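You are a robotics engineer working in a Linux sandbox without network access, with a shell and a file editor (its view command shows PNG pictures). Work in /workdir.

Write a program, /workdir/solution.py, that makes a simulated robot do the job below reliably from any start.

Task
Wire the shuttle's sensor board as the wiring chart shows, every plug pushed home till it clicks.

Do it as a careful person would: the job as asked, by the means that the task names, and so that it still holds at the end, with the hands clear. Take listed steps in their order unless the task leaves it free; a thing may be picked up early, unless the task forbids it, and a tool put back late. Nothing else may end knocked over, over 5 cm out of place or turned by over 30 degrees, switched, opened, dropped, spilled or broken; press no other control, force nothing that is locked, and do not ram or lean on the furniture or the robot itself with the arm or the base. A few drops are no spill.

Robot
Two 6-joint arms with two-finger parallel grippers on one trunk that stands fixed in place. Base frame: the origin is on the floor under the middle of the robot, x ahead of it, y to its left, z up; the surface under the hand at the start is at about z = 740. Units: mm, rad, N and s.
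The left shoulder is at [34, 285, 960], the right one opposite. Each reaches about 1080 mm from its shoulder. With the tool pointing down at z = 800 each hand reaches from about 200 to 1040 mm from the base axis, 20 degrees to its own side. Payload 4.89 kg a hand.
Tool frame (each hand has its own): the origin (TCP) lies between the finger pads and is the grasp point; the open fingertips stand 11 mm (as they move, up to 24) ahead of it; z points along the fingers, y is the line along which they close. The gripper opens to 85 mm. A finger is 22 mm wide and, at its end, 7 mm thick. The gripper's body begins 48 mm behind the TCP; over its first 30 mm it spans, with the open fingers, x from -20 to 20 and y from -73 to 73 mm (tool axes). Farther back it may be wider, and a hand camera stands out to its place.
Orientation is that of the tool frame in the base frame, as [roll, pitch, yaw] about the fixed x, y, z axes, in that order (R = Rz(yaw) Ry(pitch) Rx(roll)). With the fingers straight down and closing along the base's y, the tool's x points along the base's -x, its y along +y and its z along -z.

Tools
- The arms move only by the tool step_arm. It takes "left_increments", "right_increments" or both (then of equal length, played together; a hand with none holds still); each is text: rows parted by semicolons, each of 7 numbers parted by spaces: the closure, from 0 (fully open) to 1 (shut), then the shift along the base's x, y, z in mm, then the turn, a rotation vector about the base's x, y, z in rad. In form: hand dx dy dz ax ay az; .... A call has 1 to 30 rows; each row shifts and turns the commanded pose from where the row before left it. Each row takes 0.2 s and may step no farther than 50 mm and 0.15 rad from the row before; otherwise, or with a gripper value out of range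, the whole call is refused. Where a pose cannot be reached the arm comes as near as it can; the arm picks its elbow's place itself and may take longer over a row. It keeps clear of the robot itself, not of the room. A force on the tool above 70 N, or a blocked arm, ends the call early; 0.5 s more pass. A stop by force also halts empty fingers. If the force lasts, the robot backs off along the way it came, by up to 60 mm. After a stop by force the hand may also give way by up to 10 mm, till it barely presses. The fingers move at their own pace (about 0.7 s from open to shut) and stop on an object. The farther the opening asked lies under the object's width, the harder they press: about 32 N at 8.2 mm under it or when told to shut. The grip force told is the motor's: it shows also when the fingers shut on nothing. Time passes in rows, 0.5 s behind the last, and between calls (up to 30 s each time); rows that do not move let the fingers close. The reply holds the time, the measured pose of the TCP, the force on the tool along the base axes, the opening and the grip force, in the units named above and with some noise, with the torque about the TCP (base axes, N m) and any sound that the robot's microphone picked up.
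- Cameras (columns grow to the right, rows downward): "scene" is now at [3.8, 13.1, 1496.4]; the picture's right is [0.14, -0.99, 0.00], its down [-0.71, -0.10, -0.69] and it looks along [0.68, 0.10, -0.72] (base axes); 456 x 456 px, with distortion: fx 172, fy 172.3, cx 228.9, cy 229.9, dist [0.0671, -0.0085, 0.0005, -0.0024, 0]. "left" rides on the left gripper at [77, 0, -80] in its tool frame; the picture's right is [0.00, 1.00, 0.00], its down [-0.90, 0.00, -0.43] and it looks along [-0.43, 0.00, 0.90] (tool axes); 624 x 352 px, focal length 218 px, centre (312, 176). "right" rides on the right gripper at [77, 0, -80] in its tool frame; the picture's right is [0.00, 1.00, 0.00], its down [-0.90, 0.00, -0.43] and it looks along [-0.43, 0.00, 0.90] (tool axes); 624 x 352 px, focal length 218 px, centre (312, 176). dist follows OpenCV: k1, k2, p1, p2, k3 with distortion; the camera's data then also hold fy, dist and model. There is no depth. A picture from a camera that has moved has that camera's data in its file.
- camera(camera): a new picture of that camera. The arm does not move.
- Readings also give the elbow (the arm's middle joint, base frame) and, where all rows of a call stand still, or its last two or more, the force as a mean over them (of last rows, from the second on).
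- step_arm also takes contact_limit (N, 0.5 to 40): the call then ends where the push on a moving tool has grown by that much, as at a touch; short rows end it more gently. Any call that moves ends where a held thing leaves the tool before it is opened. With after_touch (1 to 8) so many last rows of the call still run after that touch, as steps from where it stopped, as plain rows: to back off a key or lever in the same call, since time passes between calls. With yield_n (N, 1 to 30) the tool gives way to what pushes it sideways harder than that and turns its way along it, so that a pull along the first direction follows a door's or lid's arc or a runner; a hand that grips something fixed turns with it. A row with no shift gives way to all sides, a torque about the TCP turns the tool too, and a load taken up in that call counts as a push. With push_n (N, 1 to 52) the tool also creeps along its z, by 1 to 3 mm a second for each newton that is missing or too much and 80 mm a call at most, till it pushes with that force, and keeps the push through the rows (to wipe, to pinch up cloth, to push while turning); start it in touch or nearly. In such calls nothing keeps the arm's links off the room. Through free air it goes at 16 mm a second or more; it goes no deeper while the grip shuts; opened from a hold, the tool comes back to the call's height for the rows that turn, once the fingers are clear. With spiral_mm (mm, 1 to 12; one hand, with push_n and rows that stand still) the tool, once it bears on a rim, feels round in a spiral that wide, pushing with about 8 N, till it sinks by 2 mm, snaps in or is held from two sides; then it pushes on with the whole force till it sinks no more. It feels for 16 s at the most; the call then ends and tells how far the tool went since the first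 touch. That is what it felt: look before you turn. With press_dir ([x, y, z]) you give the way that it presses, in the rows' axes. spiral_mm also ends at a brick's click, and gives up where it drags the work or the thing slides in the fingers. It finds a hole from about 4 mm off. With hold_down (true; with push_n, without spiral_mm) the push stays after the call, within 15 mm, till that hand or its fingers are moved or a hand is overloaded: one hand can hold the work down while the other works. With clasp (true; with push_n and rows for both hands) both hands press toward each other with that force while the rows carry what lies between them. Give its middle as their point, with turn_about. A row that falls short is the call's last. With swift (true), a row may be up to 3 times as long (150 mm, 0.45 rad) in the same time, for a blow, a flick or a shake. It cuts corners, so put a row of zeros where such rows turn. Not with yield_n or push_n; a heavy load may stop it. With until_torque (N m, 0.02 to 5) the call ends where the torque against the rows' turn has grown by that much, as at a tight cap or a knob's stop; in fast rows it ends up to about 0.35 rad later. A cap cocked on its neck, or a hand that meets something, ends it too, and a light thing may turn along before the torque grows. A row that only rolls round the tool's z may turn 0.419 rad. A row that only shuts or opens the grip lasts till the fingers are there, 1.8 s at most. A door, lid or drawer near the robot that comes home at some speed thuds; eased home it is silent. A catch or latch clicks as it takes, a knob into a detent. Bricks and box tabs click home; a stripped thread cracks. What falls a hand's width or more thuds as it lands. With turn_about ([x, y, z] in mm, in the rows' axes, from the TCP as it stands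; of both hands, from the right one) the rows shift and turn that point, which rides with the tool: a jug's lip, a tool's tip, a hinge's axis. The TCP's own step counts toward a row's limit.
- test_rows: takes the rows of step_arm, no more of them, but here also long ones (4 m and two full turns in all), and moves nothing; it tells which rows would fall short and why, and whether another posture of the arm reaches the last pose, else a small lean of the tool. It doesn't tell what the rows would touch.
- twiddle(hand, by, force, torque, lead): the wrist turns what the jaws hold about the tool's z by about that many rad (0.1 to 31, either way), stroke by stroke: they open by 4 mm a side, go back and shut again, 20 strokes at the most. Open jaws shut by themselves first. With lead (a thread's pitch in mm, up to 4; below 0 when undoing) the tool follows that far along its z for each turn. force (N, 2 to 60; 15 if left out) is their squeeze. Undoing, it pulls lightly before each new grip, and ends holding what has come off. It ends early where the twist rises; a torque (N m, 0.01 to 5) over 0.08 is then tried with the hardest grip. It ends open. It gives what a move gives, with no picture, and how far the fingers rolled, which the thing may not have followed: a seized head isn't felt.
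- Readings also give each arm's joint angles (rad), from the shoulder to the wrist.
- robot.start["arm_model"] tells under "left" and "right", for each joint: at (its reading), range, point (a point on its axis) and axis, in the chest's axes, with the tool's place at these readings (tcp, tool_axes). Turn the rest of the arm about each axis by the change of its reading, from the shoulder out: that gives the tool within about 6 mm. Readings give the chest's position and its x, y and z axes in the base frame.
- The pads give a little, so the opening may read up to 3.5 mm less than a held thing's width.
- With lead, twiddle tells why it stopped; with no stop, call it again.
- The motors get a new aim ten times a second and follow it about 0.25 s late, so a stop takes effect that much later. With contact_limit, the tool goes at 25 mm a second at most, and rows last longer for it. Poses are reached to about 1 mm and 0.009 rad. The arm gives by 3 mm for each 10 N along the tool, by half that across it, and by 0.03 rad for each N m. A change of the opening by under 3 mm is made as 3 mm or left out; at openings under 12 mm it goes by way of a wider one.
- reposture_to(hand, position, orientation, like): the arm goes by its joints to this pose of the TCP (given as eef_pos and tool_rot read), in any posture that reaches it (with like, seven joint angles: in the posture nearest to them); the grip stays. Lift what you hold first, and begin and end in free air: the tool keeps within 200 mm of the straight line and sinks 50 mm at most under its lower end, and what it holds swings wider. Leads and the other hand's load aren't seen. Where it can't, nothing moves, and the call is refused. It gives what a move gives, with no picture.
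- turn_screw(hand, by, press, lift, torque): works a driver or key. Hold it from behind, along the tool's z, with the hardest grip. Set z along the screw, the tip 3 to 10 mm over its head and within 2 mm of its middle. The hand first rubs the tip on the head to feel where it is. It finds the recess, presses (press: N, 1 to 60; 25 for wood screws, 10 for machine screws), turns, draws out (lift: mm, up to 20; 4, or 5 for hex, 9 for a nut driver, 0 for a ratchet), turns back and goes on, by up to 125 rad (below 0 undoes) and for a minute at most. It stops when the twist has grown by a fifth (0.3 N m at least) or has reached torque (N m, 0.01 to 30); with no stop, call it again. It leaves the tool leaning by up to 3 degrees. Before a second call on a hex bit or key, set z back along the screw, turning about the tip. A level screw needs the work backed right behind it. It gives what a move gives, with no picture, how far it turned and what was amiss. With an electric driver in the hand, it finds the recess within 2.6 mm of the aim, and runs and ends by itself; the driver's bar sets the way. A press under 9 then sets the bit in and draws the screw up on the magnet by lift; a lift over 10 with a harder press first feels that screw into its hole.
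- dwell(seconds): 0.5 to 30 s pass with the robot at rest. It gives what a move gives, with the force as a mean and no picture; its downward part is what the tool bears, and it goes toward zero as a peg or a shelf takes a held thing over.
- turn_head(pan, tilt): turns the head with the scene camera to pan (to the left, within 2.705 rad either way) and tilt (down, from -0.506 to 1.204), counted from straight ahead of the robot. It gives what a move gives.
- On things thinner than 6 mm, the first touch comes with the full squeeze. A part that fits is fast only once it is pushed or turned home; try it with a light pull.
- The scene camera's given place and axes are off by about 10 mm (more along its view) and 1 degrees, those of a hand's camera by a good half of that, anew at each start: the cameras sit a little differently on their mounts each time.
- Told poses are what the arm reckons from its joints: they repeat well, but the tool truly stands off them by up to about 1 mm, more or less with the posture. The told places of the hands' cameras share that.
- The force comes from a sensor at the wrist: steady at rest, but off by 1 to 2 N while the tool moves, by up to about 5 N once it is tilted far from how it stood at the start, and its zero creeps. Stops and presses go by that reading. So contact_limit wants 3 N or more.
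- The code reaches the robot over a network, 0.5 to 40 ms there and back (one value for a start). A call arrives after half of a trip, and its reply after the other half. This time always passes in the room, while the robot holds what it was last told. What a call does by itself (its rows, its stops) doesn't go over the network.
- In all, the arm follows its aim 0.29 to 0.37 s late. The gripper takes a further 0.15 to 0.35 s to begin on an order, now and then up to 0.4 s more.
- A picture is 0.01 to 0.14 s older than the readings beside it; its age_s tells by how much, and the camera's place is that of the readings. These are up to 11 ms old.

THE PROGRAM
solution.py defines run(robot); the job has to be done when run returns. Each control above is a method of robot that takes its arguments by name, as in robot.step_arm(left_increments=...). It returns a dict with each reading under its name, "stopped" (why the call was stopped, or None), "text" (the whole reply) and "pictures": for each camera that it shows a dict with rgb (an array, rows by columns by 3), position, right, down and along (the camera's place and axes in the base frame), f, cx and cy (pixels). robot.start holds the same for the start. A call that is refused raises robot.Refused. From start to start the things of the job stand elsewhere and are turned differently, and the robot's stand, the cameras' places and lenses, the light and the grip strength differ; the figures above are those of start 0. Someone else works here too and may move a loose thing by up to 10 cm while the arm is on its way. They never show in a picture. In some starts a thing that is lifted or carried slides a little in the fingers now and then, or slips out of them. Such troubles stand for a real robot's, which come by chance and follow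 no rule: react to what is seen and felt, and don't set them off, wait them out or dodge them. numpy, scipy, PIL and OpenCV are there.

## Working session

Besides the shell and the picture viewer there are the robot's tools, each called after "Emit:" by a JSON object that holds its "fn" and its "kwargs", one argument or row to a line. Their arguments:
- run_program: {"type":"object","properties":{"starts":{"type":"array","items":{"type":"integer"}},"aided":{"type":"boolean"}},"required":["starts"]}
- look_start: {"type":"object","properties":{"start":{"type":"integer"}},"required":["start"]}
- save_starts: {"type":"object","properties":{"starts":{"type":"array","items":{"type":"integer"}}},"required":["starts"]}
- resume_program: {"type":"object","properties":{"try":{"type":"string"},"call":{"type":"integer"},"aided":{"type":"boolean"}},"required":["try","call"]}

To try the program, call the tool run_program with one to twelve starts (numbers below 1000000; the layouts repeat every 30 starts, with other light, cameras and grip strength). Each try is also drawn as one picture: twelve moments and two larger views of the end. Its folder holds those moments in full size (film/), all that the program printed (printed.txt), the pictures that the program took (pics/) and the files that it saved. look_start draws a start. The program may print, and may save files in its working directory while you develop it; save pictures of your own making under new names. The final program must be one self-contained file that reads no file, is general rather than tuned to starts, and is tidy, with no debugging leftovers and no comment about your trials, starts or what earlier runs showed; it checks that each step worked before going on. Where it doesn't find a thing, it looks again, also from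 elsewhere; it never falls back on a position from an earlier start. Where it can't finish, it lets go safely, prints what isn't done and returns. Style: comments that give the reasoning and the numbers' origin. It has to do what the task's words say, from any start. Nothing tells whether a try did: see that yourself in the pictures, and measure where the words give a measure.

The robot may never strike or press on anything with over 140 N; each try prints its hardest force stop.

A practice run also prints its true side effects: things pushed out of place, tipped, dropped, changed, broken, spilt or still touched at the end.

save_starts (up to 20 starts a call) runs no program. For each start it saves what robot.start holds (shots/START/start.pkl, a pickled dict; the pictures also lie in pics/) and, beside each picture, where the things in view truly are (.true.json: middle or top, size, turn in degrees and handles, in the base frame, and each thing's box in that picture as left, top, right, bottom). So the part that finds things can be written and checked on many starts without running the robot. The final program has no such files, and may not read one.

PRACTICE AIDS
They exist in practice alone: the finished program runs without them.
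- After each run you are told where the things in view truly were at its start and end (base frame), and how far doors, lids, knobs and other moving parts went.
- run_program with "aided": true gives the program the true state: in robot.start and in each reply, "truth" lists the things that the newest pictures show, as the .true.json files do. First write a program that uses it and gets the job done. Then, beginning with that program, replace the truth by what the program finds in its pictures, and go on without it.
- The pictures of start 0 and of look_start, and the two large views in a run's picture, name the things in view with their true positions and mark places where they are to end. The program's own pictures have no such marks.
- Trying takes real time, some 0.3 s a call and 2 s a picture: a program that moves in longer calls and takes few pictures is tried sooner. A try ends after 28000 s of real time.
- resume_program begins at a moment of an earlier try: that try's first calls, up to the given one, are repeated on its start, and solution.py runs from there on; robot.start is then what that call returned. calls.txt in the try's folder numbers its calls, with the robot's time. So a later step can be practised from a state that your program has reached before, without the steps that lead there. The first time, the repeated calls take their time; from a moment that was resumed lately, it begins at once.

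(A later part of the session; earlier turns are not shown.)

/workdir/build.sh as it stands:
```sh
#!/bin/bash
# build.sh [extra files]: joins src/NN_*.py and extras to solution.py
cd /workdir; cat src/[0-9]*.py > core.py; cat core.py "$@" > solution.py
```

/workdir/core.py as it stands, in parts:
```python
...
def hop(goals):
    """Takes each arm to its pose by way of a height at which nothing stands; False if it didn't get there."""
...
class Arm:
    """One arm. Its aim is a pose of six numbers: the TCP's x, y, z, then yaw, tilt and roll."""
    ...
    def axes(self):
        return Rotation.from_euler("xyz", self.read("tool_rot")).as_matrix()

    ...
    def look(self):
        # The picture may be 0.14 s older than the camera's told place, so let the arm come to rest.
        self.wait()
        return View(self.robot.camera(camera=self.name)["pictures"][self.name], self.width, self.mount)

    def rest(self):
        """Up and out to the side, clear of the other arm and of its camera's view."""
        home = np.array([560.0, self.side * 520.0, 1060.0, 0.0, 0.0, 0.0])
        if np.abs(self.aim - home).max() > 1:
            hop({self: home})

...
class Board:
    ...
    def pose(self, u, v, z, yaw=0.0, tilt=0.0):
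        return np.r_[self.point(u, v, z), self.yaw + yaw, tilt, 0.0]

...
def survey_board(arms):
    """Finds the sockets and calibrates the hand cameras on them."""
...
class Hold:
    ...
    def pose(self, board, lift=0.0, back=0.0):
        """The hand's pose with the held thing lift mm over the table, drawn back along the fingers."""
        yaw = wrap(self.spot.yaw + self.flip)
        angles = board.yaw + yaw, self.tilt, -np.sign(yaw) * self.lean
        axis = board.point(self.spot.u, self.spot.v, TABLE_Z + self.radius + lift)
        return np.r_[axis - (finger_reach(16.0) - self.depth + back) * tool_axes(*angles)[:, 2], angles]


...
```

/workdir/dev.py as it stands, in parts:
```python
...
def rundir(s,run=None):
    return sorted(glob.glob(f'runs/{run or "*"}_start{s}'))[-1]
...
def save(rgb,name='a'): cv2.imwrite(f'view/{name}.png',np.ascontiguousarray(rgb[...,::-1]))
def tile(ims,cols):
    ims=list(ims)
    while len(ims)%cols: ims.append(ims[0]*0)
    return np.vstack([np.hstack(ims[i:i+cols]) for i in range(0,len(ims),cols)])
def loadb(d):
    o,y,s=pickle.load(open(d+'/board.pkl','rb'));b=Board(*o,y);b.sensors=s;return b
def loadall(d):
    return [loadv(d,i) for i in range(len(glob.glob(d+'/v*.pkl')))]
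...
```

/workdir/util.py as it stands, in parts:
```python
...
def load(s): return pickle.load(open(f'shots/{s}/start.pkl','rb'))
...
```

```bash
cd /workdir && sed -n 1,330p src/60_job.py
```

```text
# ---------------------------------------------------------------- handling the leads

GRIP_TILT = 0.2             # keeps the hand's body off the board while a plug goes in
KNUCKLES = (66.0, 20.0, 90.0)   # the hand's half width and half depth, and how far over the tips that is
UPRIGHT_FROM = 72.0         # the u from which the hand needn't lean away from the sensors
WRIST_TURN = 2.3            # how far the wrist safely turns either way
SEATED = PLUG_TIP - 12.5    # u of the middle of a plug's body when it is home
SOCKET_OPENING = 26.0       # clears a seated plug by 5 mm, and its neighbours by 12


class Lead:
    """A row of the chart: the lead's colour and the v of its two sockets."""

    def __init__(self, colour, port, sensor):
        self.colour, self.port, self.sensor = colour, port, sensor
        self.side = 1 if sensor > port else -1
        self.lane = None        # where its left and right plug are to lie before it is plugged in
        self.times_laid = 0
        self.plugged = set()    # the v of the sockets that it is in
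        self.failures = []      # spots at which taking or sweeping it came to nothing
        self.crowded = []       # spots at which a cord was seen or felt right beside its plug

    def forget(self):
        self.failures, self.crowded = [], []


def among(spot, spots):
    return any(spot.distance(other) < 10 for other in spots)


class Hold:
    """A way to take a plug or a cord.

    The fingertips reach depth mm past its axis, and the hand leans away from the board by lean.
    """

    def __init__(self, spot, radius, opening, depth, lean=0.0, tilt=0.0):
        self.spot, self.radius, self.opening = spot, radius, opening
        self.depth, self.lean, self.tilt = depth, lean, tilt
        self.on_plug = radius == PLUG_RADIUS
        self.firm = self.on_plug and depth > 2.9
        # A thing that points at the robot is held back to front.
        self.flip = np.pi * (abs(spot.yaw) > WRIST_TURN)

    def fits(self, width):
        # The pads give, so the opening may read a little less than the thing's width.
        return 13.5 < width < 17.5 if self.on_plug else 0.8 < width < 6.5

    def at(self, spot, lean=0.0):
        """The same hold, with the thing at another spot."""
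        moved = copy.copy(self)
        moved.spot, moved.lean = spot, lean
        return moved

    def clearance(self):
        """How far the open fingertips' lowest edge is over the table while the thing lies on it."""
        return (self.radius - self.depth - PAD_HALF_WIDTH * np.sin(self.tilt)
                - (self.opening / 2 + PAD_THICKNESS) * np.sin(self.lean))

    def pose(self, board, lift=0.0, back=0.0):
        """The hand's pose with the held thing lift mm over the table, drawn back along the fingers."""
        yaw = wrap(self.spot.yaw + self.flip)
        angles = board.yaw + yaw, self.tilt, -np.sign(yaw) * self.lean
        axis = board.point(self.spot.u, self.spot.v, TABLE_Z + self.radius + lift)
        return np.r_[axis - (finger_reach(16.0) - self.depth + back) * tool_axes(*angles)[:, 2], angles]


def set_openings(openings, rows=1):
    for arm, opening in openings.items():
        arm.opening = opening
    play({arm: np.zeros((rows, 6)) for arm in openings})


def let_go(holds):
    """Opens the fingers and leaves them round the things for 2 s, in which these stop rolling."""
    if holds:
        set_openings({arm: hold.opening for arm, hold in holds.items()}, rows=10)
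        move({arm: [arm.aim - np.r_[40 * arm.axes[:, 2], 0, 0, 0]] for arm in holds}, stride=15)


class Wiring:
    """The job.

    The cords are springy, a plug's shoulder hooks any cord that it is dragged across, and a nudged
    lead may roll off the table. So the leads are first lifted by both ends, topmost first, into lanes
    on their sensors' side. Then they are plugged in, the front lane first: the loop that a lead
    makes swings outward, where by then no loose lead is left.
    """

    def __init__(self, robot):
        self.arms = [Arm(robot, "left"), Arm(robot, "right")]
        self.board, self.edges, self.leads = None, None, []

    # ------------------------------------------------------------ looking

    def arm_for(self, *poses):
        """The arm that reaches all the poses best; the other one gets out of its way."""
        other, arm = sorted(self.arms, key=lambda arm: min(map(arm.reaches, poses)))
        other.rest()
        return arm

    def views_from_above(self, vs):
        """From here each arm's camera sees from the sockets to the table's front edge."""
        for arm in vs:
            arm.opening = FULL_OPENING
        hop({arm: self.board.pose(165, v, 970) for arm, v in vs.items()})
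        return [arm.look() for arm in vs]

    def table_near(self, v):
        table = Table(self.board, self.views_from_above({self.arm_for(self.board.pose(165, v, 970)): v}), self.edges)
        dbg_table(table)
        return table

    def whole_table(self):
        views = [view for vs in ((130, -480), (440, -170)) for view in self.views_from_above(dict(zip(self.arms, vs)))]
        self.edges = self.edges or Table(self.board, views).edges()
        table = Table(self.board, views, self.edges)
        dbg_table(table)
        return table

    # ------------------------------------------------------------ where a lead can be taken

    def lean_needed(self, spot, arms):
        """How far one of these hands must lean to reach the spot and keep 4 mm off the sensors, or None."""
        front, right, left = self.edges
        if not (spot.u < front - 2 and right + 5 < spot.v < left - 5):
            return None
        beside = max(spot.v - self.board.sensors[0], self.board.sensors[-1] - spot.v) > 125
        width, depth, height = KNUCKLES
        for lean in (0.0, 0.1, 0.15, 0.2, 0.25, 0.3, 0.35):
            bulge = (abs(np.sin(spot.yaw)) * (width * np.cos(lean) - height * np.sin(lean))
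                     + abs(np.cos(spot.yaw)) * depth)
            # A finger must not come down on the base plate, nor the camera face the board.
            clear = (spot.u > max(bulge + 4, PLATE_EDGE + (7 if lean > 0.22 else 20))
                     and (spot.u > 110 or abs(spot.yaw) < WRIST_TURN))
            pose = Hold(spot, 0.0, 0.0, 0.0, lean).pose(self.board)
            if (beside or clear) and any(arm.reaches(pose) > 5 for arm in arms):
                return lean
        return None

    def obstacles(self, table, lead, plug=None):
        """What lies higher than a cord, and the other leads' cords."""
        cords = table.other_cords(lead.colour)
        raised = np.zeros_like(cords)
        for v in (v for other in self.leads for v in other.plugged):
            raised |= np.hypot(table.U, table.V - v) < 125
        # A cord leaves its socket 50 mm up, where the hand is some 10 mm wider than at its tips.
        raised = cv2.dilate((raised & cords).astype(np.uint8), np.ones((21, 21), np.uint8)) > 0
        return table.other_plugs(plug) | raised, cords

    def plug_hold(self, table, lead, plug, arms, margin=2, tilt=0.0):
        """A firm hold if the plug lies flat and free, a shallow one over cords beside it, or None."""
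        lean = self.lean_needed(plug, arms) if plug.score and not among(plug, lead.failures) else None
        if lean is None:
            return None
        high, cords = self.obstacles(table, lead, plug)
        opening = 22.0 if lean else 24.0
        size = PAD_HALF_WIDTH + margin, PAD_HALF_WIDTH + margin, opening / 2 + PAD_THICKNESS + margin
        if table.touches(high, plug, *size) or table.touches(cords, plug, 10, 10, 4):
            return None
        # The fingertips' lowest edge stays a mm over the table, or over the cords.
        floor = 1.0
        if among(plug, lead.crowded) or table.touches(cords, plug, *size) or table.touches(cords, plug, 20, 28, 7):
            floor, tilt = 2 * CORD_RADIUS + 0.8, 0.0
        depth = Hold(plug, PLUG_RADIUS, opening, 0.0, lean, tilt).clearance() - floor
        return Hold(plug, PLUG_RADIUS, opening, depth, lean, tilt) if depth > 1.5 else None

    def cord_hold(self, table, lead, near, arms, within, margin=2):
        """A hold on the free stretch of cord that is nearest to a spot and points its way, or None."""
        things = np.logical_or(*self.obstacles(table, lead))
        for spot in sorted(table.cord_spots(lead.colour), key=near.distance):
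            if spot.distance(near) > within:
                break
            if np.cos(spot.yaw - near.yaw) < 0:
                spot = spot.turned(np.pi)
            # With more than a slight lean, or where the cord rises to a socket, the fingers would miss it.
            lean = self.lean_needed(spot, arms)
            if (lean in (0.0, 0.1) and not among(spot, lead.failures)
                    and all(np.hypot(spot.u, spot.v - v) > 160 for v in lead.plugged)
                    and not table.touches(things, spot, 12 + margin, 12 + margin, 15 + margin)):
                return Hold(spot, CORD_RADIUS, 16.0, CORD_RADIUS - 0.6 - 10 * lean, lean)
        return None

    def end_hold(self, table, lead, end, arms, within, margin=2):
        """A hold on an end of a lead, by its plug if that can be had."""
        return (self.plug_hold(table, lead, end, arms, margin)
                or self.cord_hold(table, lead, end, arms, within, margin))

    # ------------------------------------------------------------ single actions

    def check_hold(self, arm, lead, hold):
        """What a close look makes of a planned hold: the thing may have rolled or been moved."""
        table = Table(self.board, [arm.look()], self.edges)
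        plugs = [plug for plug in table.plugs[lead.colour] if plug.distance(hold.spot) < 120]
        if hold.on_plug and plugs:
            if not hold.firm and not hold.lean:
                # From close by, the fingers may hide the cord that was seen beside the plug.
                lead.crowded.append(hold.spot)
            found = (self.plug_hold(table, lead, plugs[0], [arm], 0, hold.tilt)
                     or self.cord_hold(table, lead, plugs[0], [arm], 100))
        else:
            found = self.cord_hold(table, lead, hold.spot, [arm], 60, 0)
        dbg('take', lead.colour, hold, '->', found)
        if not found or abs(wrap(found.spot.yaw - hold.spot.yaw)) > 0.7:
            return None
        found.flip = hold.flip
        return found

    def descend(self, holds):
        """Lowers the open fingers round the things; the arms that met something on the way."""
        for arm, hold in holds.items():
            arm.opening = hold.opening
        move({arm: [hold.pose(self.board, back=22)] for arm, hold in holds.items()})
        for arm in holds:
            arm.trim()
        poses = {arm: hold.pose(self.board) for arm, hold in holds.items()}
        if stopped := move({arm: [pose] for arm, pose in poses.items()}, stride=4, contact_limit=5):
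            dbg('touched', stopped[:40], [arm.position - pose[:3] for arm, pose in poses.items()])
            # A touch within the last mm is the table's.
            if blocked := [arm for arm, pose in poses.items() if arm.position[2] > pose[2] + 1.2]:
                return [arm for arm in blocked if f"{arm.name} hand" in stopped] or blocked
            move({arm: [hold.pose(self.board, back=0.8)] for arm, hold in holds.items()})
        return []

    def take(self, plans, firm=False):
        """Grips each arm's lead by its planned hold, all at once; the holds as made, or None.

        A lead's free end often rolls when the other end is gripped or let go, so a hand that has
        got hold keeps it while the other tries again.
        """
        plans, held = dict(plans), {}
        for _ in range(5):
            for arm, (_, hold) in plans.items():
                arm.opening = hold.opening
            hop({arm: hold.pose(self.board, back=80) for arm, (_, hold) in plans.items()})
            found = {arm: self.check_hold(arm, *plan) for arm, plan in plans.items()}
            if refused := [arm for arm, hold in found.items() if not hold or (firm and not hold.firm)]:
                for arm in refused:
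                    lead, hold = plans[arm]
                    (lead.crowded if found[arm] and found[arm].on_plug else lead.failures).append(hold.spot)
                break
            # Only what lies right under the hand is seen well enough, and is known to lie still.
            moved = any(hold.spot.distance(plans[arm][1].spot) > 12 for arm, hold in found.items())
            plans = {arm: (plans[arm][0], hold) for arm, hold in found.items()}
            if moved:
                continue
            if blocked := self.descend(found):
                for lead, hold in map(plans.get, blocked):
                    (lead.crowded if hold.firm and not among(hold.spot, lead.crowded) else lead.failures).append(hold.spot)
            else:
                set_openings(dict.fromkeys(found, 0.0))
                held.update({arm: hold for arm, hold in found.items() if hold.fits(arm.width)})
            plans = {arm: plan for arm, plan in plans.items() if arm not in held}
            if not plans:
                return held
            dbg('GRIP FAILED', 'stopped' * len(blocked), [arm.width for arm in found])
            let_go({arm: found[arm] for arm in plans})
        else:
            for lead, hold in plans.values():
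                lead.failures.append(hold.spot)
        let_go(held)
        return None

    def carry(self, holds, goals, lift):
        """Lifts what the arms hold and sets it down at their goals, or where the pull on it grows."""
        there = {arm: hold.at(goals[arm], self.lean_needed(goals[arm], [arm]) or 0.0) for arm, hold in holds.items()}
        stopped = move({arm: [hold.pose(self.board, lift), there[arm].pose(self.board, lift)]
                        for arm, hold in holds.items()}, stride=10, contact_limit=8)
        dbg('carried', list(goals.values()), stopped, [arm.width for arm in holds])
        move({arm: [np.r_[arm.aim[:2], hold.pose(self.board, max(0.5, 1.0 - hold.clearance()))[2], arm.aim[3:]]]
              for arm, hold in there.items()}, stride=5, contact_limit=5)
        let_go(holds)

    def sweep(self, spot):
        """Pushes what lies at the spot away from the board with the sides of the fingers.

        Closing along the board, the hand is slim enough to get right in front of the sensors.
        """
        dbg('sweep', spot)

        def pose(u, height):
            fingers = Hold(Spot(u, spot.v, 0.0), 0.0, 12.0, -PAD_HALF_WIDTH * np.sin(0.25), tilt=0.25)
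            return fingers.pose(self.board, height)

        # The fingers come down behind it, but no nearer than 7 mm to the sockets' faces.
        start, off_plate = max(spot.u - 28, 18.0), PLATE_EDGE + PAD_HALF_WIDTH + 3
        height = PLATE_HEIGHT + 1.5 if start < off_plate else 1.5
        arm = self.arm_for(pose(start, height))
        arm.opening = 12.0
        hop({arm: pose(start, 26.0)})
        arm.trim()
        if not arm.move(pose(start, height), stride=4, contact_limit=5):
            past = max(start, off_plate)
            arm.move(pose(past, height), pose(past + 8, 1.5), pose(max(past + 20, UPRIGHT_FROM), 1.5),
                     stride=2, contact_limit=10)
        arm.shift(40 * UP, stride=15)

    def free_spot(self, table, lead, end):
        """A clear place near an end of a lead where it could lie instead."""
        front, right, left = self.edges
        room = ndimage.distance_transform_edt(table.seen & ~np.logical_or(*self.obstacles(table, lead, end)))
        allowed = ((table.U > UPRIGHT_FROM + 20) & (table.U < front - 70)
                   & (table.V > right + 60) & (table.V < left - 60))
        for v in lead.plugged:
            allowed &= np.hypot(table.U, table.V - v) < LEAD_LENGTH - 50
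        # The hand must not cross a cord on its way down from a socket.
        for v in (v for other in self.leads if other is not lead for v in other.plugged):
            allowed &= (table.V - v) * (end.v - v) > 0
        merit = np.minimum(room, 45) - 0.15 * np.abs(np.hypot(table.U - end.u, table.V - end.v) - 40)
        cell = np.unravel_index(np.where(allowed, merit, -np.inf).argmax(), room.shape)
        return table.U[cell], table.V[cell]

    def shift_end(self, lead, hold, goal):
        arm = self.arm_for(hold.pose(self.board), hold.at(goal).pose(self.board))
        if held := self.take({arm: (lead, hold)}):
            self.carry(held, {arm: goal}, 25)

    def haul_in(self, lead, hold):
        """Brings back the free half of a lead that hangs from its socket over the front edge.

        The edge is at about the lead's middle. Raised 180 mm and drawn in, that place stays within
        the cord's reach from the socket, and the plug comes up over the edge.
        """
        dbg('haul in', lead.colour, hold)
        anchor, = lead.plugged
        side = lead.side if abs(hold.spot.yaw) > WRIST_TURN else np.sign(hold.spot.yaw)
        high, goal = (Spot(120, anchor + side * v, side * np.pi / 2) for v in (160, 110))
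        arm = self.arm_for(hold.pose(self.board), hold.at(goal).pose(self.board))
```

```bash
cd /workdir && sed -n 331,640p src/60_job.py; cat t2.py dev.py
```

```text
        if held := self.take({arm: (lead, hold)}):
            hold = held[arm]
            arm.move(hold.at(Spot(*hold.spot.at(-30), hold.spot.yaw)).pose(self.board, 30),
                     hold.at(high).pose(self.board, 180), stride=8, contact_limit=8)
            # Coming down, the hand draws back from the plug, or the cord would curl over it.
            self.carry({arm: hold.at(goal)}, {arm: goal}, 20)

    def loosen(self, table, lead, end):
        """Moves an end of a lead that cannot be taken properly where it lies."""
        dbg('loosen', lead.colour, end)
        front, right, left = self.edges
        if hold := self.end_hold(table, lead, end, self.arms, 110):
            if lead.plugged and not end.score and end.u > front - 15:
                return self.haul_in(lead, hold)
            u, v = self.free_spot(table, lead, end)
            yaw = np.clip(hold.spot.yaw, -1.7, 1.7) if hold.on_plug else hold.spot.yaw
            return self.shift_end(lead, hold, Spot(hold.spot.u + u - end.u, hold.spot.v + v - end.v, yaw))
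        high, _ = self.obstacles(table, lead, end)
        for spot in (Spot(*end.at(along), 0.0) for along in (-3, -45, -90)):
            if 20 < spot.u < UPRIGHT_FROM and not (among(spot, lead.failures) or table.touches(high, spot, 0, 40, 15)):
                lead.failures.append(spot)
                return self.sweep(spot)
        # The end follows a pull along the cord: from the other end, unless that is plugged in.
        far = end if lead.plugged else max(table.ends(lead.colour), key=end.distance)
        if not (hold := self.end_hold(table, lead, far, self.arms, LEAD_LENGTH)):
            return lead.forget()
        # Where the table has no room left for a pull, the cord is stiff enough for a push.
        room = min(far.v - right, left - far.v) - 50
        u, v = hold.spot.at(min(room, 90) if room > 30 and not lead.plugged else -70)
        self.shift_end(lead, hold, Spot(np.clip(u, UPRIGHT_FROM + 20, front - 80), v, hold.spot.yaw))

    def before_socket(self, hold, u, v, lift=0.0):
        """The hand's pose with the held plug u mm before the socket at v, and lift mm higher than that."""
        return hold.at(Spot(u, v, 0.0)).pose(self.board, self.board.origin[2] - TABLE_Z - PLUG_RADIUS + lift)

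    def push(self, arm, hold, v):
        """Pushes the held plug into its socket; whether it came up against something.

        The catch takes some 14 N; the arm's give lets the force grow gently beyond the seat.
        """
        arm.clicks = 0
        stopped = arm.move(self.before_socket(hold, SEATED - 8, v), stride=1.5, contact_limit=20)
        dbg('pushed', round(v), arm.clicks, arm.position - self.before_socket(hold, SEATED, v)[:3], arm.force, bool(stopped))
        return bool(stopped) or arm.force @ self.board.inward < -10

    def leave_socket(self, arm):
        set_openings({arm: SOCKET_OPENING})
        arm.shift(50 * UP - 10 * self.board.inward, stride=15)

    def plug_in(self, lead, hold, v):
        """Takes a plug and pushes it home in the socket at v."""
        arm = self.arm_for(hold.pose(self.board), self.before_socket(hold, SEATED, v))
        if not (held := self.take({arm: (lead, hold)}, firm=True)):
            return
        hold = held[arm]
        ready = self.before_socket(hold, PLUG_TIP + 4, v)
        # It travels 30 mm higher than the sockets, so that it passes over the cords that leave them.
        arm.move(hold.pose(self.board, SOCKET_HEIGHT + 22), self.before_socket(hold, 95, v, 30),
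                 self.before_socket(hold, PLUG_TIP + 20, v), ready, stride=15)
        arm.trim()
        if hold.fits(arm.width):
            dbg_held(arm, lead, self.board, v)
            self.push(arm, hold, v)
            if not arm.clicks:
                arm.move(ready, stride=5)
                arm.wait(3, push_n=28, spiral_mm=6, press_dir=self.board.inward.tolist())
                arm.aim_as_measured()
                dbg('SPIRAL', lead.colour, v, arm.clicks, arm.position - ready[:3], arm.force)
            if arm.clicks:
                lead.plugged.add(v)
                lead.forget()
                return self.leave_socket(arm)
            arm.shift(-30 * self.board.inward, stride=10)
            arm.move(self.before_socket(hold, 150, v), hold.at(Spot(150, v, 0.0)).pose(self.board, 1.0),
                     stride=5, contact_limit=5)
        dbg('LOST', arm.width)
        let_go(held)

    def press_home(self, v):
        """Grips the plug in the socket at v again and pushes it; whether there is one and it is home."""
        hold = Hold(Spot(SEATED, v, 0.0), PLUG_RADIUS, SOCKET_OPENING, 6.0, tilt=GRIP_TILT)
        arm = self.arm_for(self.before_socket(hold, SEATED, v))
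        # A plug that stands far out takes more than one stroke.
        for _ in range(3):
            arm.opening = hold.opening
            hop({arm: self.before_socket(hold, SEATED + 2, v, 25)})
            arm.trim()
            if not arm.move(self.before_socket(hold, SEATED + 2, v), stride=4, contact_limit=5):
                set_openings({arm: 0.0})
            there = hold.fits(arm.width)
            home = there and (self.push(arm, hold, v) or arm.clicks > 0)
            dbg('press', round(v), there, home, arm.width, 'CLICK' * arm.clicks)
            self.leave_socket(arm)
            if home or not there:
                break
        return home

    # ------------------------------------------------------------ laying the leads out

    def plan_lanes(self):
        """Puts the leads in the order in which they are plugged in, and gives each its lane.

        A plug that travels over a cord under which its own cord passes would tangle with it. So the
        inner sensors come first, and each inner plug waits on its own side of its port.
        """
        _, right, left = self.edges
        room = {1: left, -1: -right}
        self.leads.sort(key=lambda lead: (room[lead.side], abs(lead.sensor)))
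        for k, lead in enumerate(self.leads):
            group = [other for other in self.leads if other.side == lead.side]
            # From just where the hand needn't lean to 100 mm off the front edge.
            behind = len(group) - 1 - group.index(lead)
            u = UPRIGHT_FROM + 23 + behind * min(90, (self.edges[0] - 98 - 95) / max(len(group) - 1, 1))
            vs = lead.side * np.arange(max(lead.side * lead.port - 20, 20), room[lead.side] - LEAD_LENGTH - 60, 5)
            # The inner plug must stay clear of the cords that will by then leave their sockets.
            taken = np.array([np.inf] + [v for other in self.leads[:k] for v in (other.port, other.sensor)])
            v = max(vs, key=lambda v: min(np.abs(taken - v).min(), 60) - 0.1 * abs(v))
            lead.lane = [Spot(u, v, np.pi / 2), Spot(u, v + lead.side * LEAD_LENGTH, np.pi / 2)][::-lead.side]
            lead.lane[1].yaw *= -1
        dbg('lanes', {lead.colour: lead.lane for lead in self.leads})

    @staticmethod
    def in_lane(table, lead):
        plugs = table.plugs[lead.colour]
        return lead.times_laid >= 3 or (len(plugs) == 2 and all(
            abs(plug.u - goal.u) < 30 and abs(plug.v - goal.v) < 15 for plug, goal in zip(plugs, lead.lane)))

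    def blockers(self, table, lead):
        """The leads that lie in this one's lane, or where the fingers come down at its ends."""
        return [other for other in self.leads if other is not lead
                and (table.touches(table.cords[other.colour], lead.lane[0], LEAD_LENGTH + PLUG_TIP, PLUG_TIP, 15)
                     or any(table.touches(table.cords[other.colour], end, 15, 15, 24) for end in lead.lane))]

    def spare_lane(self, table, lead, waiting):
        """Where a lead can lie for now, out of the way of the first one waiting, and how poor that place is."""
        front, right, left = self.edges
        us = np.arange(UPRIGHT_FROM + 3, front - 40, 6)
        us_left, us_right, vs = (x.ravel() for x in np.meshgrid(us, us, np.arange(right + 60, left - 60 - LEAD_LENGTH, 20)))
        near = np.abs(us_left - us_right) < 110
        u, v = np.array([us_left, us_right])[:, near], vs[near]
        v = np.array([v + np.sqrt(LEAD_LENGTH ** 2 - (u[0] - u[1]) ** 2), v])
        part = np.linspace(-0.06, 1.06, 57)[:, None]
        line = u[0] + part * (u[1] - u[0]), v[0] + part * (v[1] - v[0])
        taken = table.other_cords(lead.colour) | table.outlines(
            [plug for other in self.leads if other is not lead for plug in table.plugs[other.colour]])
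        room = table.read(ndimage.distance_transform_edt(~taken), *line)
        # Lying on another lead would trap it; the fingers want 22 mm at the plugs; the edge is a danger.
        cost = (np.interp(room.min(0), [3, 12, 35], [150, 20, 0])
                + np.interp(np.minimum(room[:6].min(0), room[-6:].min(0)), [14, 24, 45], [150, 15, 0])
                + np.interp(front - u.max(0), [40, 75, 100, 160], [140, 40, 10, 0]))
        for other in waiting:
            if other is not lead:
                within = (line[1] < other.lane[0].v + 50) & (line[1] > other.lane[1].v - 50)
                in_way = (within & (np.abs(line[0] - other.lane[0].u) < 42)).any(0)
                cost += in_way * (100 if other is waiting[0] else 12 if other.side == waiting[0].side else 3)
        yaws = np.arctan2(v[0] - v[1], u[1] - u[0])
        best = None, np.inf
        for k in np.argsort(cost):
            goals = [Spot(u[0, k], v[0, k], yaws[k]), Spot(u[1, k], v[1, k], yaws[k] + np.pi)]
            leans = [self.lean_needed(goal, [arm]) for arm, goal in zip(self.arms, goals)]
            if None not in leans and cost[k] + 60 * max(leans) < best[1]:
                best = goals, cost[k] + 60 * max(leans)
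            if cost[k] > best[1]:
                break
        return best

    def plan_lift(self, table, lead, waiting):
        """The cost of lifting a lead by both ends, the arms' plans and its goals; None if it cannot be held."""
        holds = [self.end_hold(table, lead, end, [arm], 170) for arm, end in zip(self.arms, table.ends(lead.colour))]
        # The cameras, which stand out towards each other, need the hands 300 mm apart.
        if not all(holds) or holds[0].spot.distance(holds[1].spot) < 300:
            return None
        goals, cost = self.spare_lane(table, lead, waiting) if self.blockers(table, lead) else (lead.lane, -30)
        if not goals:
            return None
        cost += sum(20 * (not hold.on_plug) + 10 * (not hold.firm) for hold in holds)
        return cost, {arm: (lead, hold) for arm, hold in zip(self.arms, holds)}, goals

    def lift(self, lead, way, plans, goals):
        """Lifts a lead by both ends and lays it straight between the goals."""
        if not (holds := self.take(plans)):
            return
        lead.times_laid += goals is lead.lane
        lead.forget()
        # How much of the lead hangs beyond each hand. Along a cord that is less sure, so 10 mm are
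        # added, and the hands never stretch it.
        at = [2.0 * np.hypot(way[0] - holds[arm].spot.u, way[1] - holds[arm].spot.v).argmin() for arm in self.arms]
        beyond = np.array([at[0], 2.0 * way.shape[1] - at[1]]) * [not holds[arm].on_plug for arm in self.arms]
        if beyond.any():
            beyond *= max(LEAD_LENGTH - (at[1] - at[0]) + 10, 0) / beyond.sum()
        goals = {arm: Spot(*goal.at(-back), goal.yaw) for arm, goal, back in zip(self.arms, goals, beyond)}
        # The sagging middle and a dangling plug have to pass over the other leads.
        self.carry(holds, goals, max(80, beyond.max() + 40))

    def pull_apart(self, table, pair):
        """Draws two leads that are wound round each other off to opposite sides."""
        front, right, left = self.edges
        options = []
        for leads in (pair, pair[::-1]):
            ends = [table.ends(lead.colour)[k] for k, lead in enumerate(leads)]
            holds = [self.end_hold(table, lead, end, [arm], 170) for arm, lead, end in zip(self.arms, leads, ends)]
            if all(holds):
                # The farther they already stand out on those sides, the less has to slide through.
                options.append((ends[0].v - ends[1].v, leads, ends, holds))
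        if not options:
            return self.loosen(table, pair[0], min(table.ends(pair[0].colour), key=lambda end: end.u))
        _, leads, ends, holds = max(options, key=lambda option: option[0])
        dbg('pull apart', [lead.colour for lead in leads])
        if not (holds := self.take(dict(zip(self.arms, zip(leads, holds))))):
            return
        others = [table.cords[lead.colour] for lead in self.leads if lead not in leads]
        room = ndimage.distance_transform_edt(~np.any(others, axis=0))
        goals = {}
        for arm, end, v in zip(self.arms, ends, (left - 60, right + 60)):
            u = max(np.arange(UPRIGHT_FROM + 10, front - 70, 5), key=lambda u: np.minimum(
                table.read(room, np.linspace(end.u, u), np.linspace(end.v, v)), 30).mean() - 0.02 * abs(u - end.u))
            goals[arm] = Spot(u, v - arm.side * holds[arm].spot.distance(end), arm.side * np.pi / 2)
        self.carry(holds, goals, 25)

    def lay_out(self):
        """Undoes all crossings, then brings the leads to their lanes, the last to be plugged in first."""
        table = self.whole_table()
        self.plan_lanes()
        for _ in range(5 * len(self.leads)):
            ways = {lead: table.trace(lead.colour) for lead in self.leads if table.cords[lead.colour].any()}
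            waiting = [lead for lead in reversed(ways) if not self.in_lane(table, lead)]
            if not waiting:
                return
            # A lead that passes under another has 2 or more points of its way covered there.
            covers = {(upper, lower): covered for upper in ways for lower in ways if upper is not lower
                      and (covered := table.covered(lower.colour, upper.colour, ways[lower])) > 1.0}
            under = {lower for _, lower in covers}
            movers = [upper for upper, _ in covers] or (
                self.blockers(table, waiting[0]) + [lead for lead in waiting if not self.blockers(table, lead)])
            movers = [lead for lead in ways if lead in movers and lead not in under]
            plans = {lead: plan for lead in movers if (plan := self.plan_lift(table, lead, waiting))}
            dbg('covers', {a.colour[0] + b.colour[0]: round(float(x), 1) for (a, b), x in covers.items()},
                'movers', {lead.colour: round(float(plans[lead][0])) if lead in plans else None for lead in movers})
            if plans:
                lead = min(plans, key=lambda lead: plans[lead][0])
                self.lift(lead, ways[lead], *plans[lead][1:])
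            elif movers:
                lead = min(movers, key=lambda lead: len(lead.failures))
                self.loosen(table, lead, max(table.ends(lead.colour), key=lambda end: end.distance(hold.spot)
                                             if (hold := self.end_hold(table, lead, end, self.arms, 170)) else np.inf))
            else:
                self.pull_apart(table, max(covers, key=lambda pair: min(covers[pair], covers.get(pair[::-1], 0))))
            table = self.whole_table()

    # ------------------------------------------------------------ plugging in

    def loose_end(self, table, lead):
        """The end of a lead that is next to be plugged in: its plug, or where its cord is last seen."""
        if lead.plugged:
            return table.free_end(lead.colour, Spot(PLATE_EDGE, *lead.plugged, 0.0))
        return table.ends(lead.colour)[lead.side > 0]

    def connect(self, lead, v):
        for attempt in range(8):
            if v in lead.plugged:
                return
            # A lead that is in its port reaches some 430 mm to the side.
            expected = lead.port + 430 * lead.side if v == lead.sensor else lead.lane[lead.side > 0].v
            table = self.table_near(expected)
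            plugs = [plug for plug in table.plugs[lead.colour] if abs(plug.v - expected) < 200]
            if not plugs:
                table = self.whole_table()
                if not table.cords[lead.colour].any():
                    return
            end = plugs[0] if plugs else self.loose_end(table, lead)
            hold = self.plug_hold(table, lead, end, self.arms, tilt=GRIP_TILT)
            dbg('connect', lead.colour, round(v), end, hold)
            if hold and hold.firm and not hold.flip:
                self.plug_in(lead, hold, v)
            else:
                self.loosen(table, lead, end)

    def work(self):
        self.board, views = survey_board(self.arms)
        self.leads = [Lead(colour, port, self.board.sensors[sensor])
                      for port, (colour, sensor) in zip(self.board.ports, read_chart(self.arms, self.board, views))]
        self.lay_out()
        for _ in range(3):
            for lead in self.leads:
                self.connect(lead, lead.port)
                self.connect(lead, lead.sensor)
            # A brush against a cord can unlatch its plug, so each one is tried once more at the end.
            for v, lead in sorted(((v, lead) for lead in self.leads for v in lead.plugged), key=lambda pair: pair[0]):
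                if not self.press_home(v):
                    lead.plugged.remove(v)
            if all(len(lead.plugged) == 2 for lead in self.leads):
                break
        self.whole_table()
        print({lead.colour: len(lead.plugged) for lead in self.leads})


def run(robot):
    job = Wiring(robot)
    try:
        job.work()
    except Unfinished as reason:
        print("Stopped:", reason)
    for arm in job.arms:
        arm.rest()
import sys,time
import dev
from dev import *
import core
core.dbg=lambda *a:print('  ',*a);core.dbg_table=lambda t:None
Spot.__repr__=lambda s:f'({s.u:.0f},{s.v:.0f},{s.yaw:.2f})'
Hold.__repr__=lambda s:f'{"plug" if s.on_plug else "cord"}{s.spot}/d{s.depth:.1f}r{s.lean:.2f}'
class Done(Exception):pass
for st in sys.argv[1:]:
    d=rundir(st,'011');b=loadb(d);n=int([l for l in open(d+'/log.txt') if ' map 0 ' in l][0].split()[1][1:]);views=[loadv(d,i) for i in range(n-3,n+1)]
    class R: start=pickle.load(open('shots/0/start.pkl','rb'))
    J=Wiring(R);J.board=b;J.leads=[Lead(c,p,b.sensors[k]) for p,(c,k) in zip(b.ports,read_chart(0,0,0))]
    t=time.time();J.edges=Table(b,views).edges();T=Table(b,views,J.edges);J.whole_table=lambda:T
    print(st,J.edges,time.time()-t)
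    def take(plans,firm=False): print('   TAKE',[(a.name,l.colour,h) for a,(l,h) in plans.items()]);return {a:h for a,(l,h) in plans.items()}
    def carry(h,g,l): print('   CARRY',list(g.values()),l,[J.lean_needed(x,[a]) for a,x in g.items()]);raise Done
    def sweep(s): print('   SWEEP',s);raise Done
    J.take,J.carry,J.sweep=take,carry,sweep;J.arm_for=lambda *p:J.arms[0]
    try:J.lay_out()
    except Done:print('   t',time.time()-t)
from core import *
import pickle,glob,json
np.set_printoptions(precision=3,suppress=True,linewidth=200)
def rundir(s,run=None):
    return sorted(glob.glob(f'runs/{run or "*"}_start{s}'))[-1]
def loadv(d,n):
    q=pickle.load(open(f'{d}/v{n:03d}.pkl','rb'));p=dict(q['pic']);p['rgb']=cv2.imdecode(q['png'],1)
    v=View(p,q['width'],q['mount']);v.truth=q['truth'];v.arm=q['arm'];v.t=q['t'];v.n=n;return v
def save(rgb,name='a'): cv2.imwrite(f'view/{name}.png',np.ascontiguousarray(rgb[...,::-1]))
def tile(ims,cols):
    ims=list(ims)
    while len(ims)%cols: ims.append(ims[0]*0)
    return np.vstack([np.hstack(ims[i:i+cols]) for i in range(0,len(ims),cols)])
def loadb(d):
    o,y,s=pickle.load(open(d+'/board.pkl','rb'));b=Board(*o,y);b.sensors=s;return b
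def loadall(d):
    return [loadv(d,i) for i in range(len(glob.glob(d+'/v*.pkl')))]
STARTS=(0,1,5,11,19,22,12,24)
def truth_plugs(truth,b):
    leads={t['name'].split()[0]:np.array(t['corners']) for t in truth if 'lead' in t['name']}
    o=[]
    for t in truth:
        if 'plug' not in t['name']: continue
        c=np.array(t['centre']);k=t['name'].split()[0]
        if k not in leads: continue
        e=leads[k];dd=c-e[np.linalg.norm(e-c,axis=1).argmin()];dd/=np.linalg.norm(dd)
        o.append((k,Spot(*b.place(c-5*dd),np.arctan2(dd[1],dd[0])-b.yaw),c[2]))
    return o
PAL=dict(red=(255,40,40),yellow=(255,220,0),green=(0,200,0),blue=(60,90,255),white=(255,255,255))
def draw(T):
    im=np.zeros(T.U.shape+(3,),np.float32)+40*T.seen[...,None]+30*T.bare[...,None]
    for k,s in T.shares.items(): im+=s[...,None]*np.array(PAL[k])*.75
    im=np.clip(im,0,255).astype(np.uint8)
    for k,ps in T.plugs.items():
        for p in ps:
            P=lambda a:(int(round(p.at(a)[1]-T.V[0,0])),int(round(p.at(a)[0]-T.U[0,0])))
            cv2.line(im,P(0),P(35),(255,0,255),1);cv2.circle(im,P(0),2,(0,0,0),-1)
    return np.ascontiguousarray(im[:,::-1])
```

```bash
cd /workdir && ./build.sh src/dbg.py && python t2.py 0 22 19 2>&1 | tail -30
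```

```text
0 (np.float64(303.0), np.float64(-733.0), np.float64(653.0)) 5.809041500091553
   lanes {'yellow': [(185,575,1.57), (185,60,-1.57)], 'blue': [(95,535,1.57), (95,20,-1.57)], 'green': [(205,-60,1.57), (205,-575,-1.57)], 'white': [(150,-60,1.57), (150,-575,-1.57)], 'red': [(95,-135,1.57), (95,-650,-1.57)]}
   covers {} movers {'green': 3, 'white': -30}
   TAKE [('left', 'white', plug(172,134,1.59)/d7.0r0.00), ('right', 'white', plug(152,-380,-1.51)/d7.0r0.00)]
   CARRY [(150,-60,1.57), (150,-575,-1.57)] 80 [0.0, 0.0]
   t 6.3507866859436035
22 (np.float64(303.0), np.float64(-733.0), np.float64(654.0)) 3.1201770305633545
   lanes {'yellow': [(185,575,1.57), (185,60,-1.57)], 'blue': [(95,535,1.57), (95,20,-1.57)], 'green': [(205,-60,1.57), (205,-575,-1.57)], 'white': [(150,-60,1.57), (150,-575,-1.57)], 'red': [(95,-135,1.57), (95,-650,-1.57)]}
   covers {'wy': 2.7, 'wg': 4.2} movers {'white': None}
   loosen white (35,89,1.36)
   SWEEP (36,86,0.00)
   t 3.769075632095337
19 (np.float64(303.0), np.float64(-732.0), np.float64(655.0)) 3.2913265228271484
   lanes {'yellow': [(185,575,1.57), (185,60,-1.57)], 'blue': [(95,535,1.57), (95,20,-1.57)], 'green': [(205,-60,1.57), (205,-575,-1.57)], 'white': [(150,-60,1.57), (150,-575,-1.57)], 'red': [(95,-135,1.57), (95,-650,-1.57)]}
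   covers {'yb': 7.3, 'yg': 2.4, 'yw': 7.5, 'br': 2.2, 'rb': 4.4} movers {'yellow': 52}
   TAKE [('left', 'yellow', cord(64,196,1.59)/d0.6r0.10), ('right', 'yellow', plug(212,-175,-3.01)/d2.7r0.00)]
   CARRY [(141,-162,1.57), (141,-632,-1.57)] 85.0 [0.0, 0.0]
   t 3.887960195541382
```

```bash
cd /workdir && cat > t4.py <<'E'
from dev import *
for s in (0,):
    d=rundir(s,'009');vs=loadall(d);b=loadb(d)
    print(len(vs))
    for v in vs: print(v.n,v.arm,v.tcp.round(),v.axes[:,2].round(2),v.opening,[ (t['name'],t['centre'],t.get('yaw'),t.get('size')) for t in v.truth if 'chart' in t['name']])
E
python t4.py; cat shots/0/pics/*scene*.true.json | python -c "
import sys,json
for t in json.load(sys.stdin): 
    if 'plug' not in t['name'] and 'lead' not in t['name']: print(t)" | cut -c1-330
```

```text
27
0 left [689.  61. 940.] [ 0.91  0.   -0.42] 85.1 [('wiring chart', [1087.0, 43.0, 873.0], -86.0, [420.0, 193.0, 265.0])]
1 left [780.  61. 880.] [ 0.95 -0.   -0.32] 85.1 [('wiring chart', [1087.0, 43.0, 873.0], -86.0, [420.0, 193.0, 265.0])]
2 left [770. 132. 861.] [ 0.2  -0.52 -0.83] 85.1 [('wiring chart', [1087.0, 43.0, 873.0], -86.0, [420.0, 193.0, 265.0])]
3 left [820. 212. 900.] [ 0.52 -0.   -0.85] 85.1 [('wiring chart', [1087.0, 43.0, 873.0], -86.0, [420.0, 193.0, 265.0])]
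4 left [770. 182. 860.] [ 0.2   0.52 -0.83] 85.1 [('wiring chart', [1087.0, 43.0, 873.0], -86.0, [420.0, 193.0, 265.0])]
5 left [780. 262. 880.] [ 0.95 -0.   -0.32] 85.1 [('wiring chart', [1087.0, 43.0, 873.0], -86.0, [420.0, 193.0, 265.0])]
6 left [780. 402. 880.] [ 0.87 -0.   -0.5 ] 85.1 []
7 right [781.  21. 880.] [ 0.95 -0.   -0.32] 85.1 [('wiring chart', [1087.0, 43.0, 873.0], -86.0, [420.0, 193.0, 265.0])]
8 right [771. -50. 860.] [ 0.2   0.52 -0.83] 85.1 [('wiring chart', [1087.0, 43.0, 873.0], -86.0, [420.0, 193.0, 265.0])]
9 right [ 822. -130.  901.] [ 0.52  0.   -0.86] 85.1 [('wiring chart', [1087.0, 43.0, 873.0], -86.0, [420.0, 193.0, 265.0])]
10 right [ 771. -100.  861.] [ 0.2  -0.52 -0.83] 85.1 [('wiring chart', [1087.0, 43.0, 873.0], -86.0, [420.0, 193.0, 265.0])]
11 right [ 781. -180.  880.] [ 0.95 -0.   -0.33] 85.1 [('wiring chart', [1087.0, 43.0, 873.0], -86.0, [420.0, 193.0, 265.0])]
12 right [ 781. -320.  880.] [ 0.86 -0.   -0.51] 85.1 []
13 right [830.  19. 931.] [ 0.98 -0.   -0.22] 85.1 [('wiring chart', [1087.0, 43.0, 873.0], -86.0, [420.0, 193.0, 265.0])]
14 right [ 751. -131.  951.] [ 0.44 -0.   -0.9 ] 85.1 [('wiring chart', [1087.0, 43.0, 873.0], -86.0, [420.0, 193.0, 265.0])]
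15 right [ 751. -441.  951.] [ 0.43 -0.   -0.9 ] 85.1 []
16 right [ 634. -347.  846.] [-0.02 -0.6  -0.8 ] 32.5 []
17 right [ 790. -252.  846.] [ 0.02 -0.61 -0.79] 32.5 [('wiring chart', [1087.0, 43.0, 873.0], -86.0, [420.0, 193.0, 265.0])]
18 right [ 737. -360.  846.] [ 0.02 -0.61 -0.79] 32.5 []
19 right [ 698. -132.  846.] [ 0.04 -0.61 -0.79] 32.5 [('wiring chart', [1087.0, 43.0, 873.0], -86.0, [420.0, 193.0, 265.0])]
20 left [828.  61. 930.] [ 0.97 -0.   -0.23] 85.1 [('wiring chart', [1087.0, 43.0, 873.0], -86.0, [420.0, 193.0, 265.0])]
21 left [750. 211. 950.] [ 0.42 -0.   -0.91] 85.1 [('wiring chart', [1087.0, 43.0, 873.0], -86.0, [420.0, 193.0, 265.0])]
22 left [750. 521. 950.] [ 0.42  0.   -0.91] 85.1 []
23 left [657. 204. 844.] [ 0.05  0.59 -0.81] 32.5 []
24 left [780. 300. 845.] [-0.    0.59 -0.81] 32.5 [('wiring chart', [1087.0, 43.0, 873.0], -86.0, [420.0, 193.0, 265.0])]
25 left [716. 191. 844.] [-0.02  0.59 -0.8 ] 32.5 [('wiring chart', [1087.0, 43.0, 873.0], -86.0, [420.0, 193.0, 265.0])]
26 left [660. 418. 844.] [-0.02  0.59 -0.8 ] 32.5 []Traceback (most recent call last):
  File "<string>", line 4, in <module>
    if 'plug' not in t['name'] and 'lead' not in t['name']: print(t)
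                     ~^^^^^^^^
TypeError: string indices must be integers, not 'str'
```

View /workdir/start0/pics/000_scene.png

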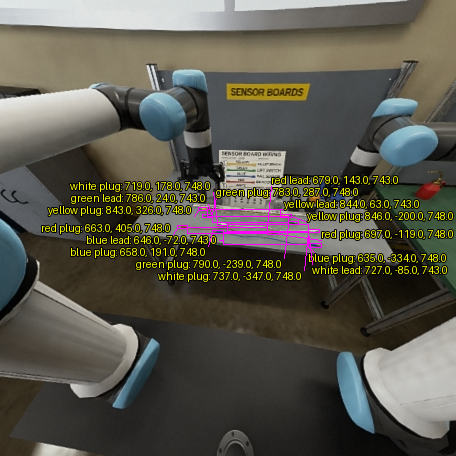

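```bash
cd /workdir && cat > t4.py <<'E'
from dev import *
d=rundir(0,'009');vs=loadall(d)
save(tile([vs[i].rgb[::-1,::-1] for i in (0,1,13,5,11,12)],2))
E
python t4.py; python -c "
import json,glob
j=json.load(open(glob.glob('/workdir/shots/0/pics/*scene*.true.json')[0]))
print(type(j),list(j)[:5])
for t in j.get('things',[]):
    if 'plug' not in t['name'] and 'lead' not in t['name']: print(str(t)[:300])"
```

```text
<class 'dict'> ['time_s', 'things']
```

View /workdir/view/a.png

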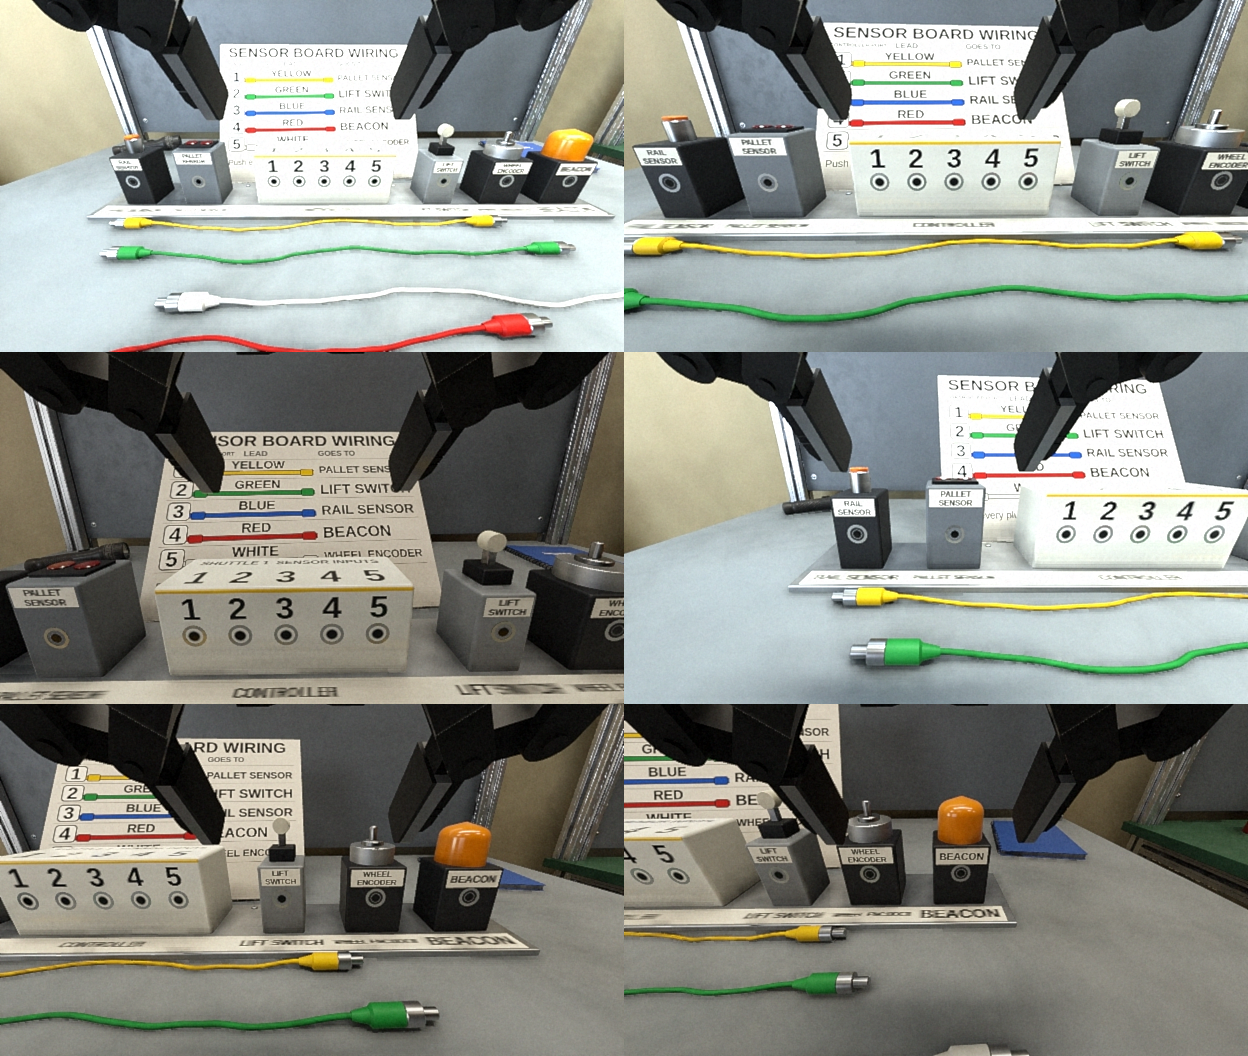

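```bash
cd /workdir
cat > x_chart.py <<'E'

def run(robot):
    arms=[Arm(robot,"left"),Arm(robot,"right")]
    board,views=survey_board(arms)
    _pickle.dump((board.origin,board.yaw,board.sensors),open('board.pkl','wb'))
    print(_n)
    for arm,other in (arms[::-1],arms):
        other.rest()
        for v in board.sensors:
            if v*arm.side>0:
                hop({arm:board.pose(50,v,855,0,0.8)});arm.look()
        for u,v,z,t in ((-10,60,1000,.95),(-30,40,1020,.8),(20,100,1020,.9)):
            print(hop({arm:board.pose(u,v-(arm.side<0)*80,z,0,t)}));arm.look()
E
./build.sh src/dbg.py x_chart.py; python - <<'E'
import json,glob
for s in range(30):
    f=glob.glob(f'/workdir/shots/{s}/pics/*.true.json')
    o={}
    for g in f:
        for t in json.load(open(g))['things']:
            if 'plug' not in t['name'] and 'lead' not in t['name']: o[t['name']]=t['centre'],t.get('yaw')
    print(s,o) if o else 0
E
```

```text
(no output)
```

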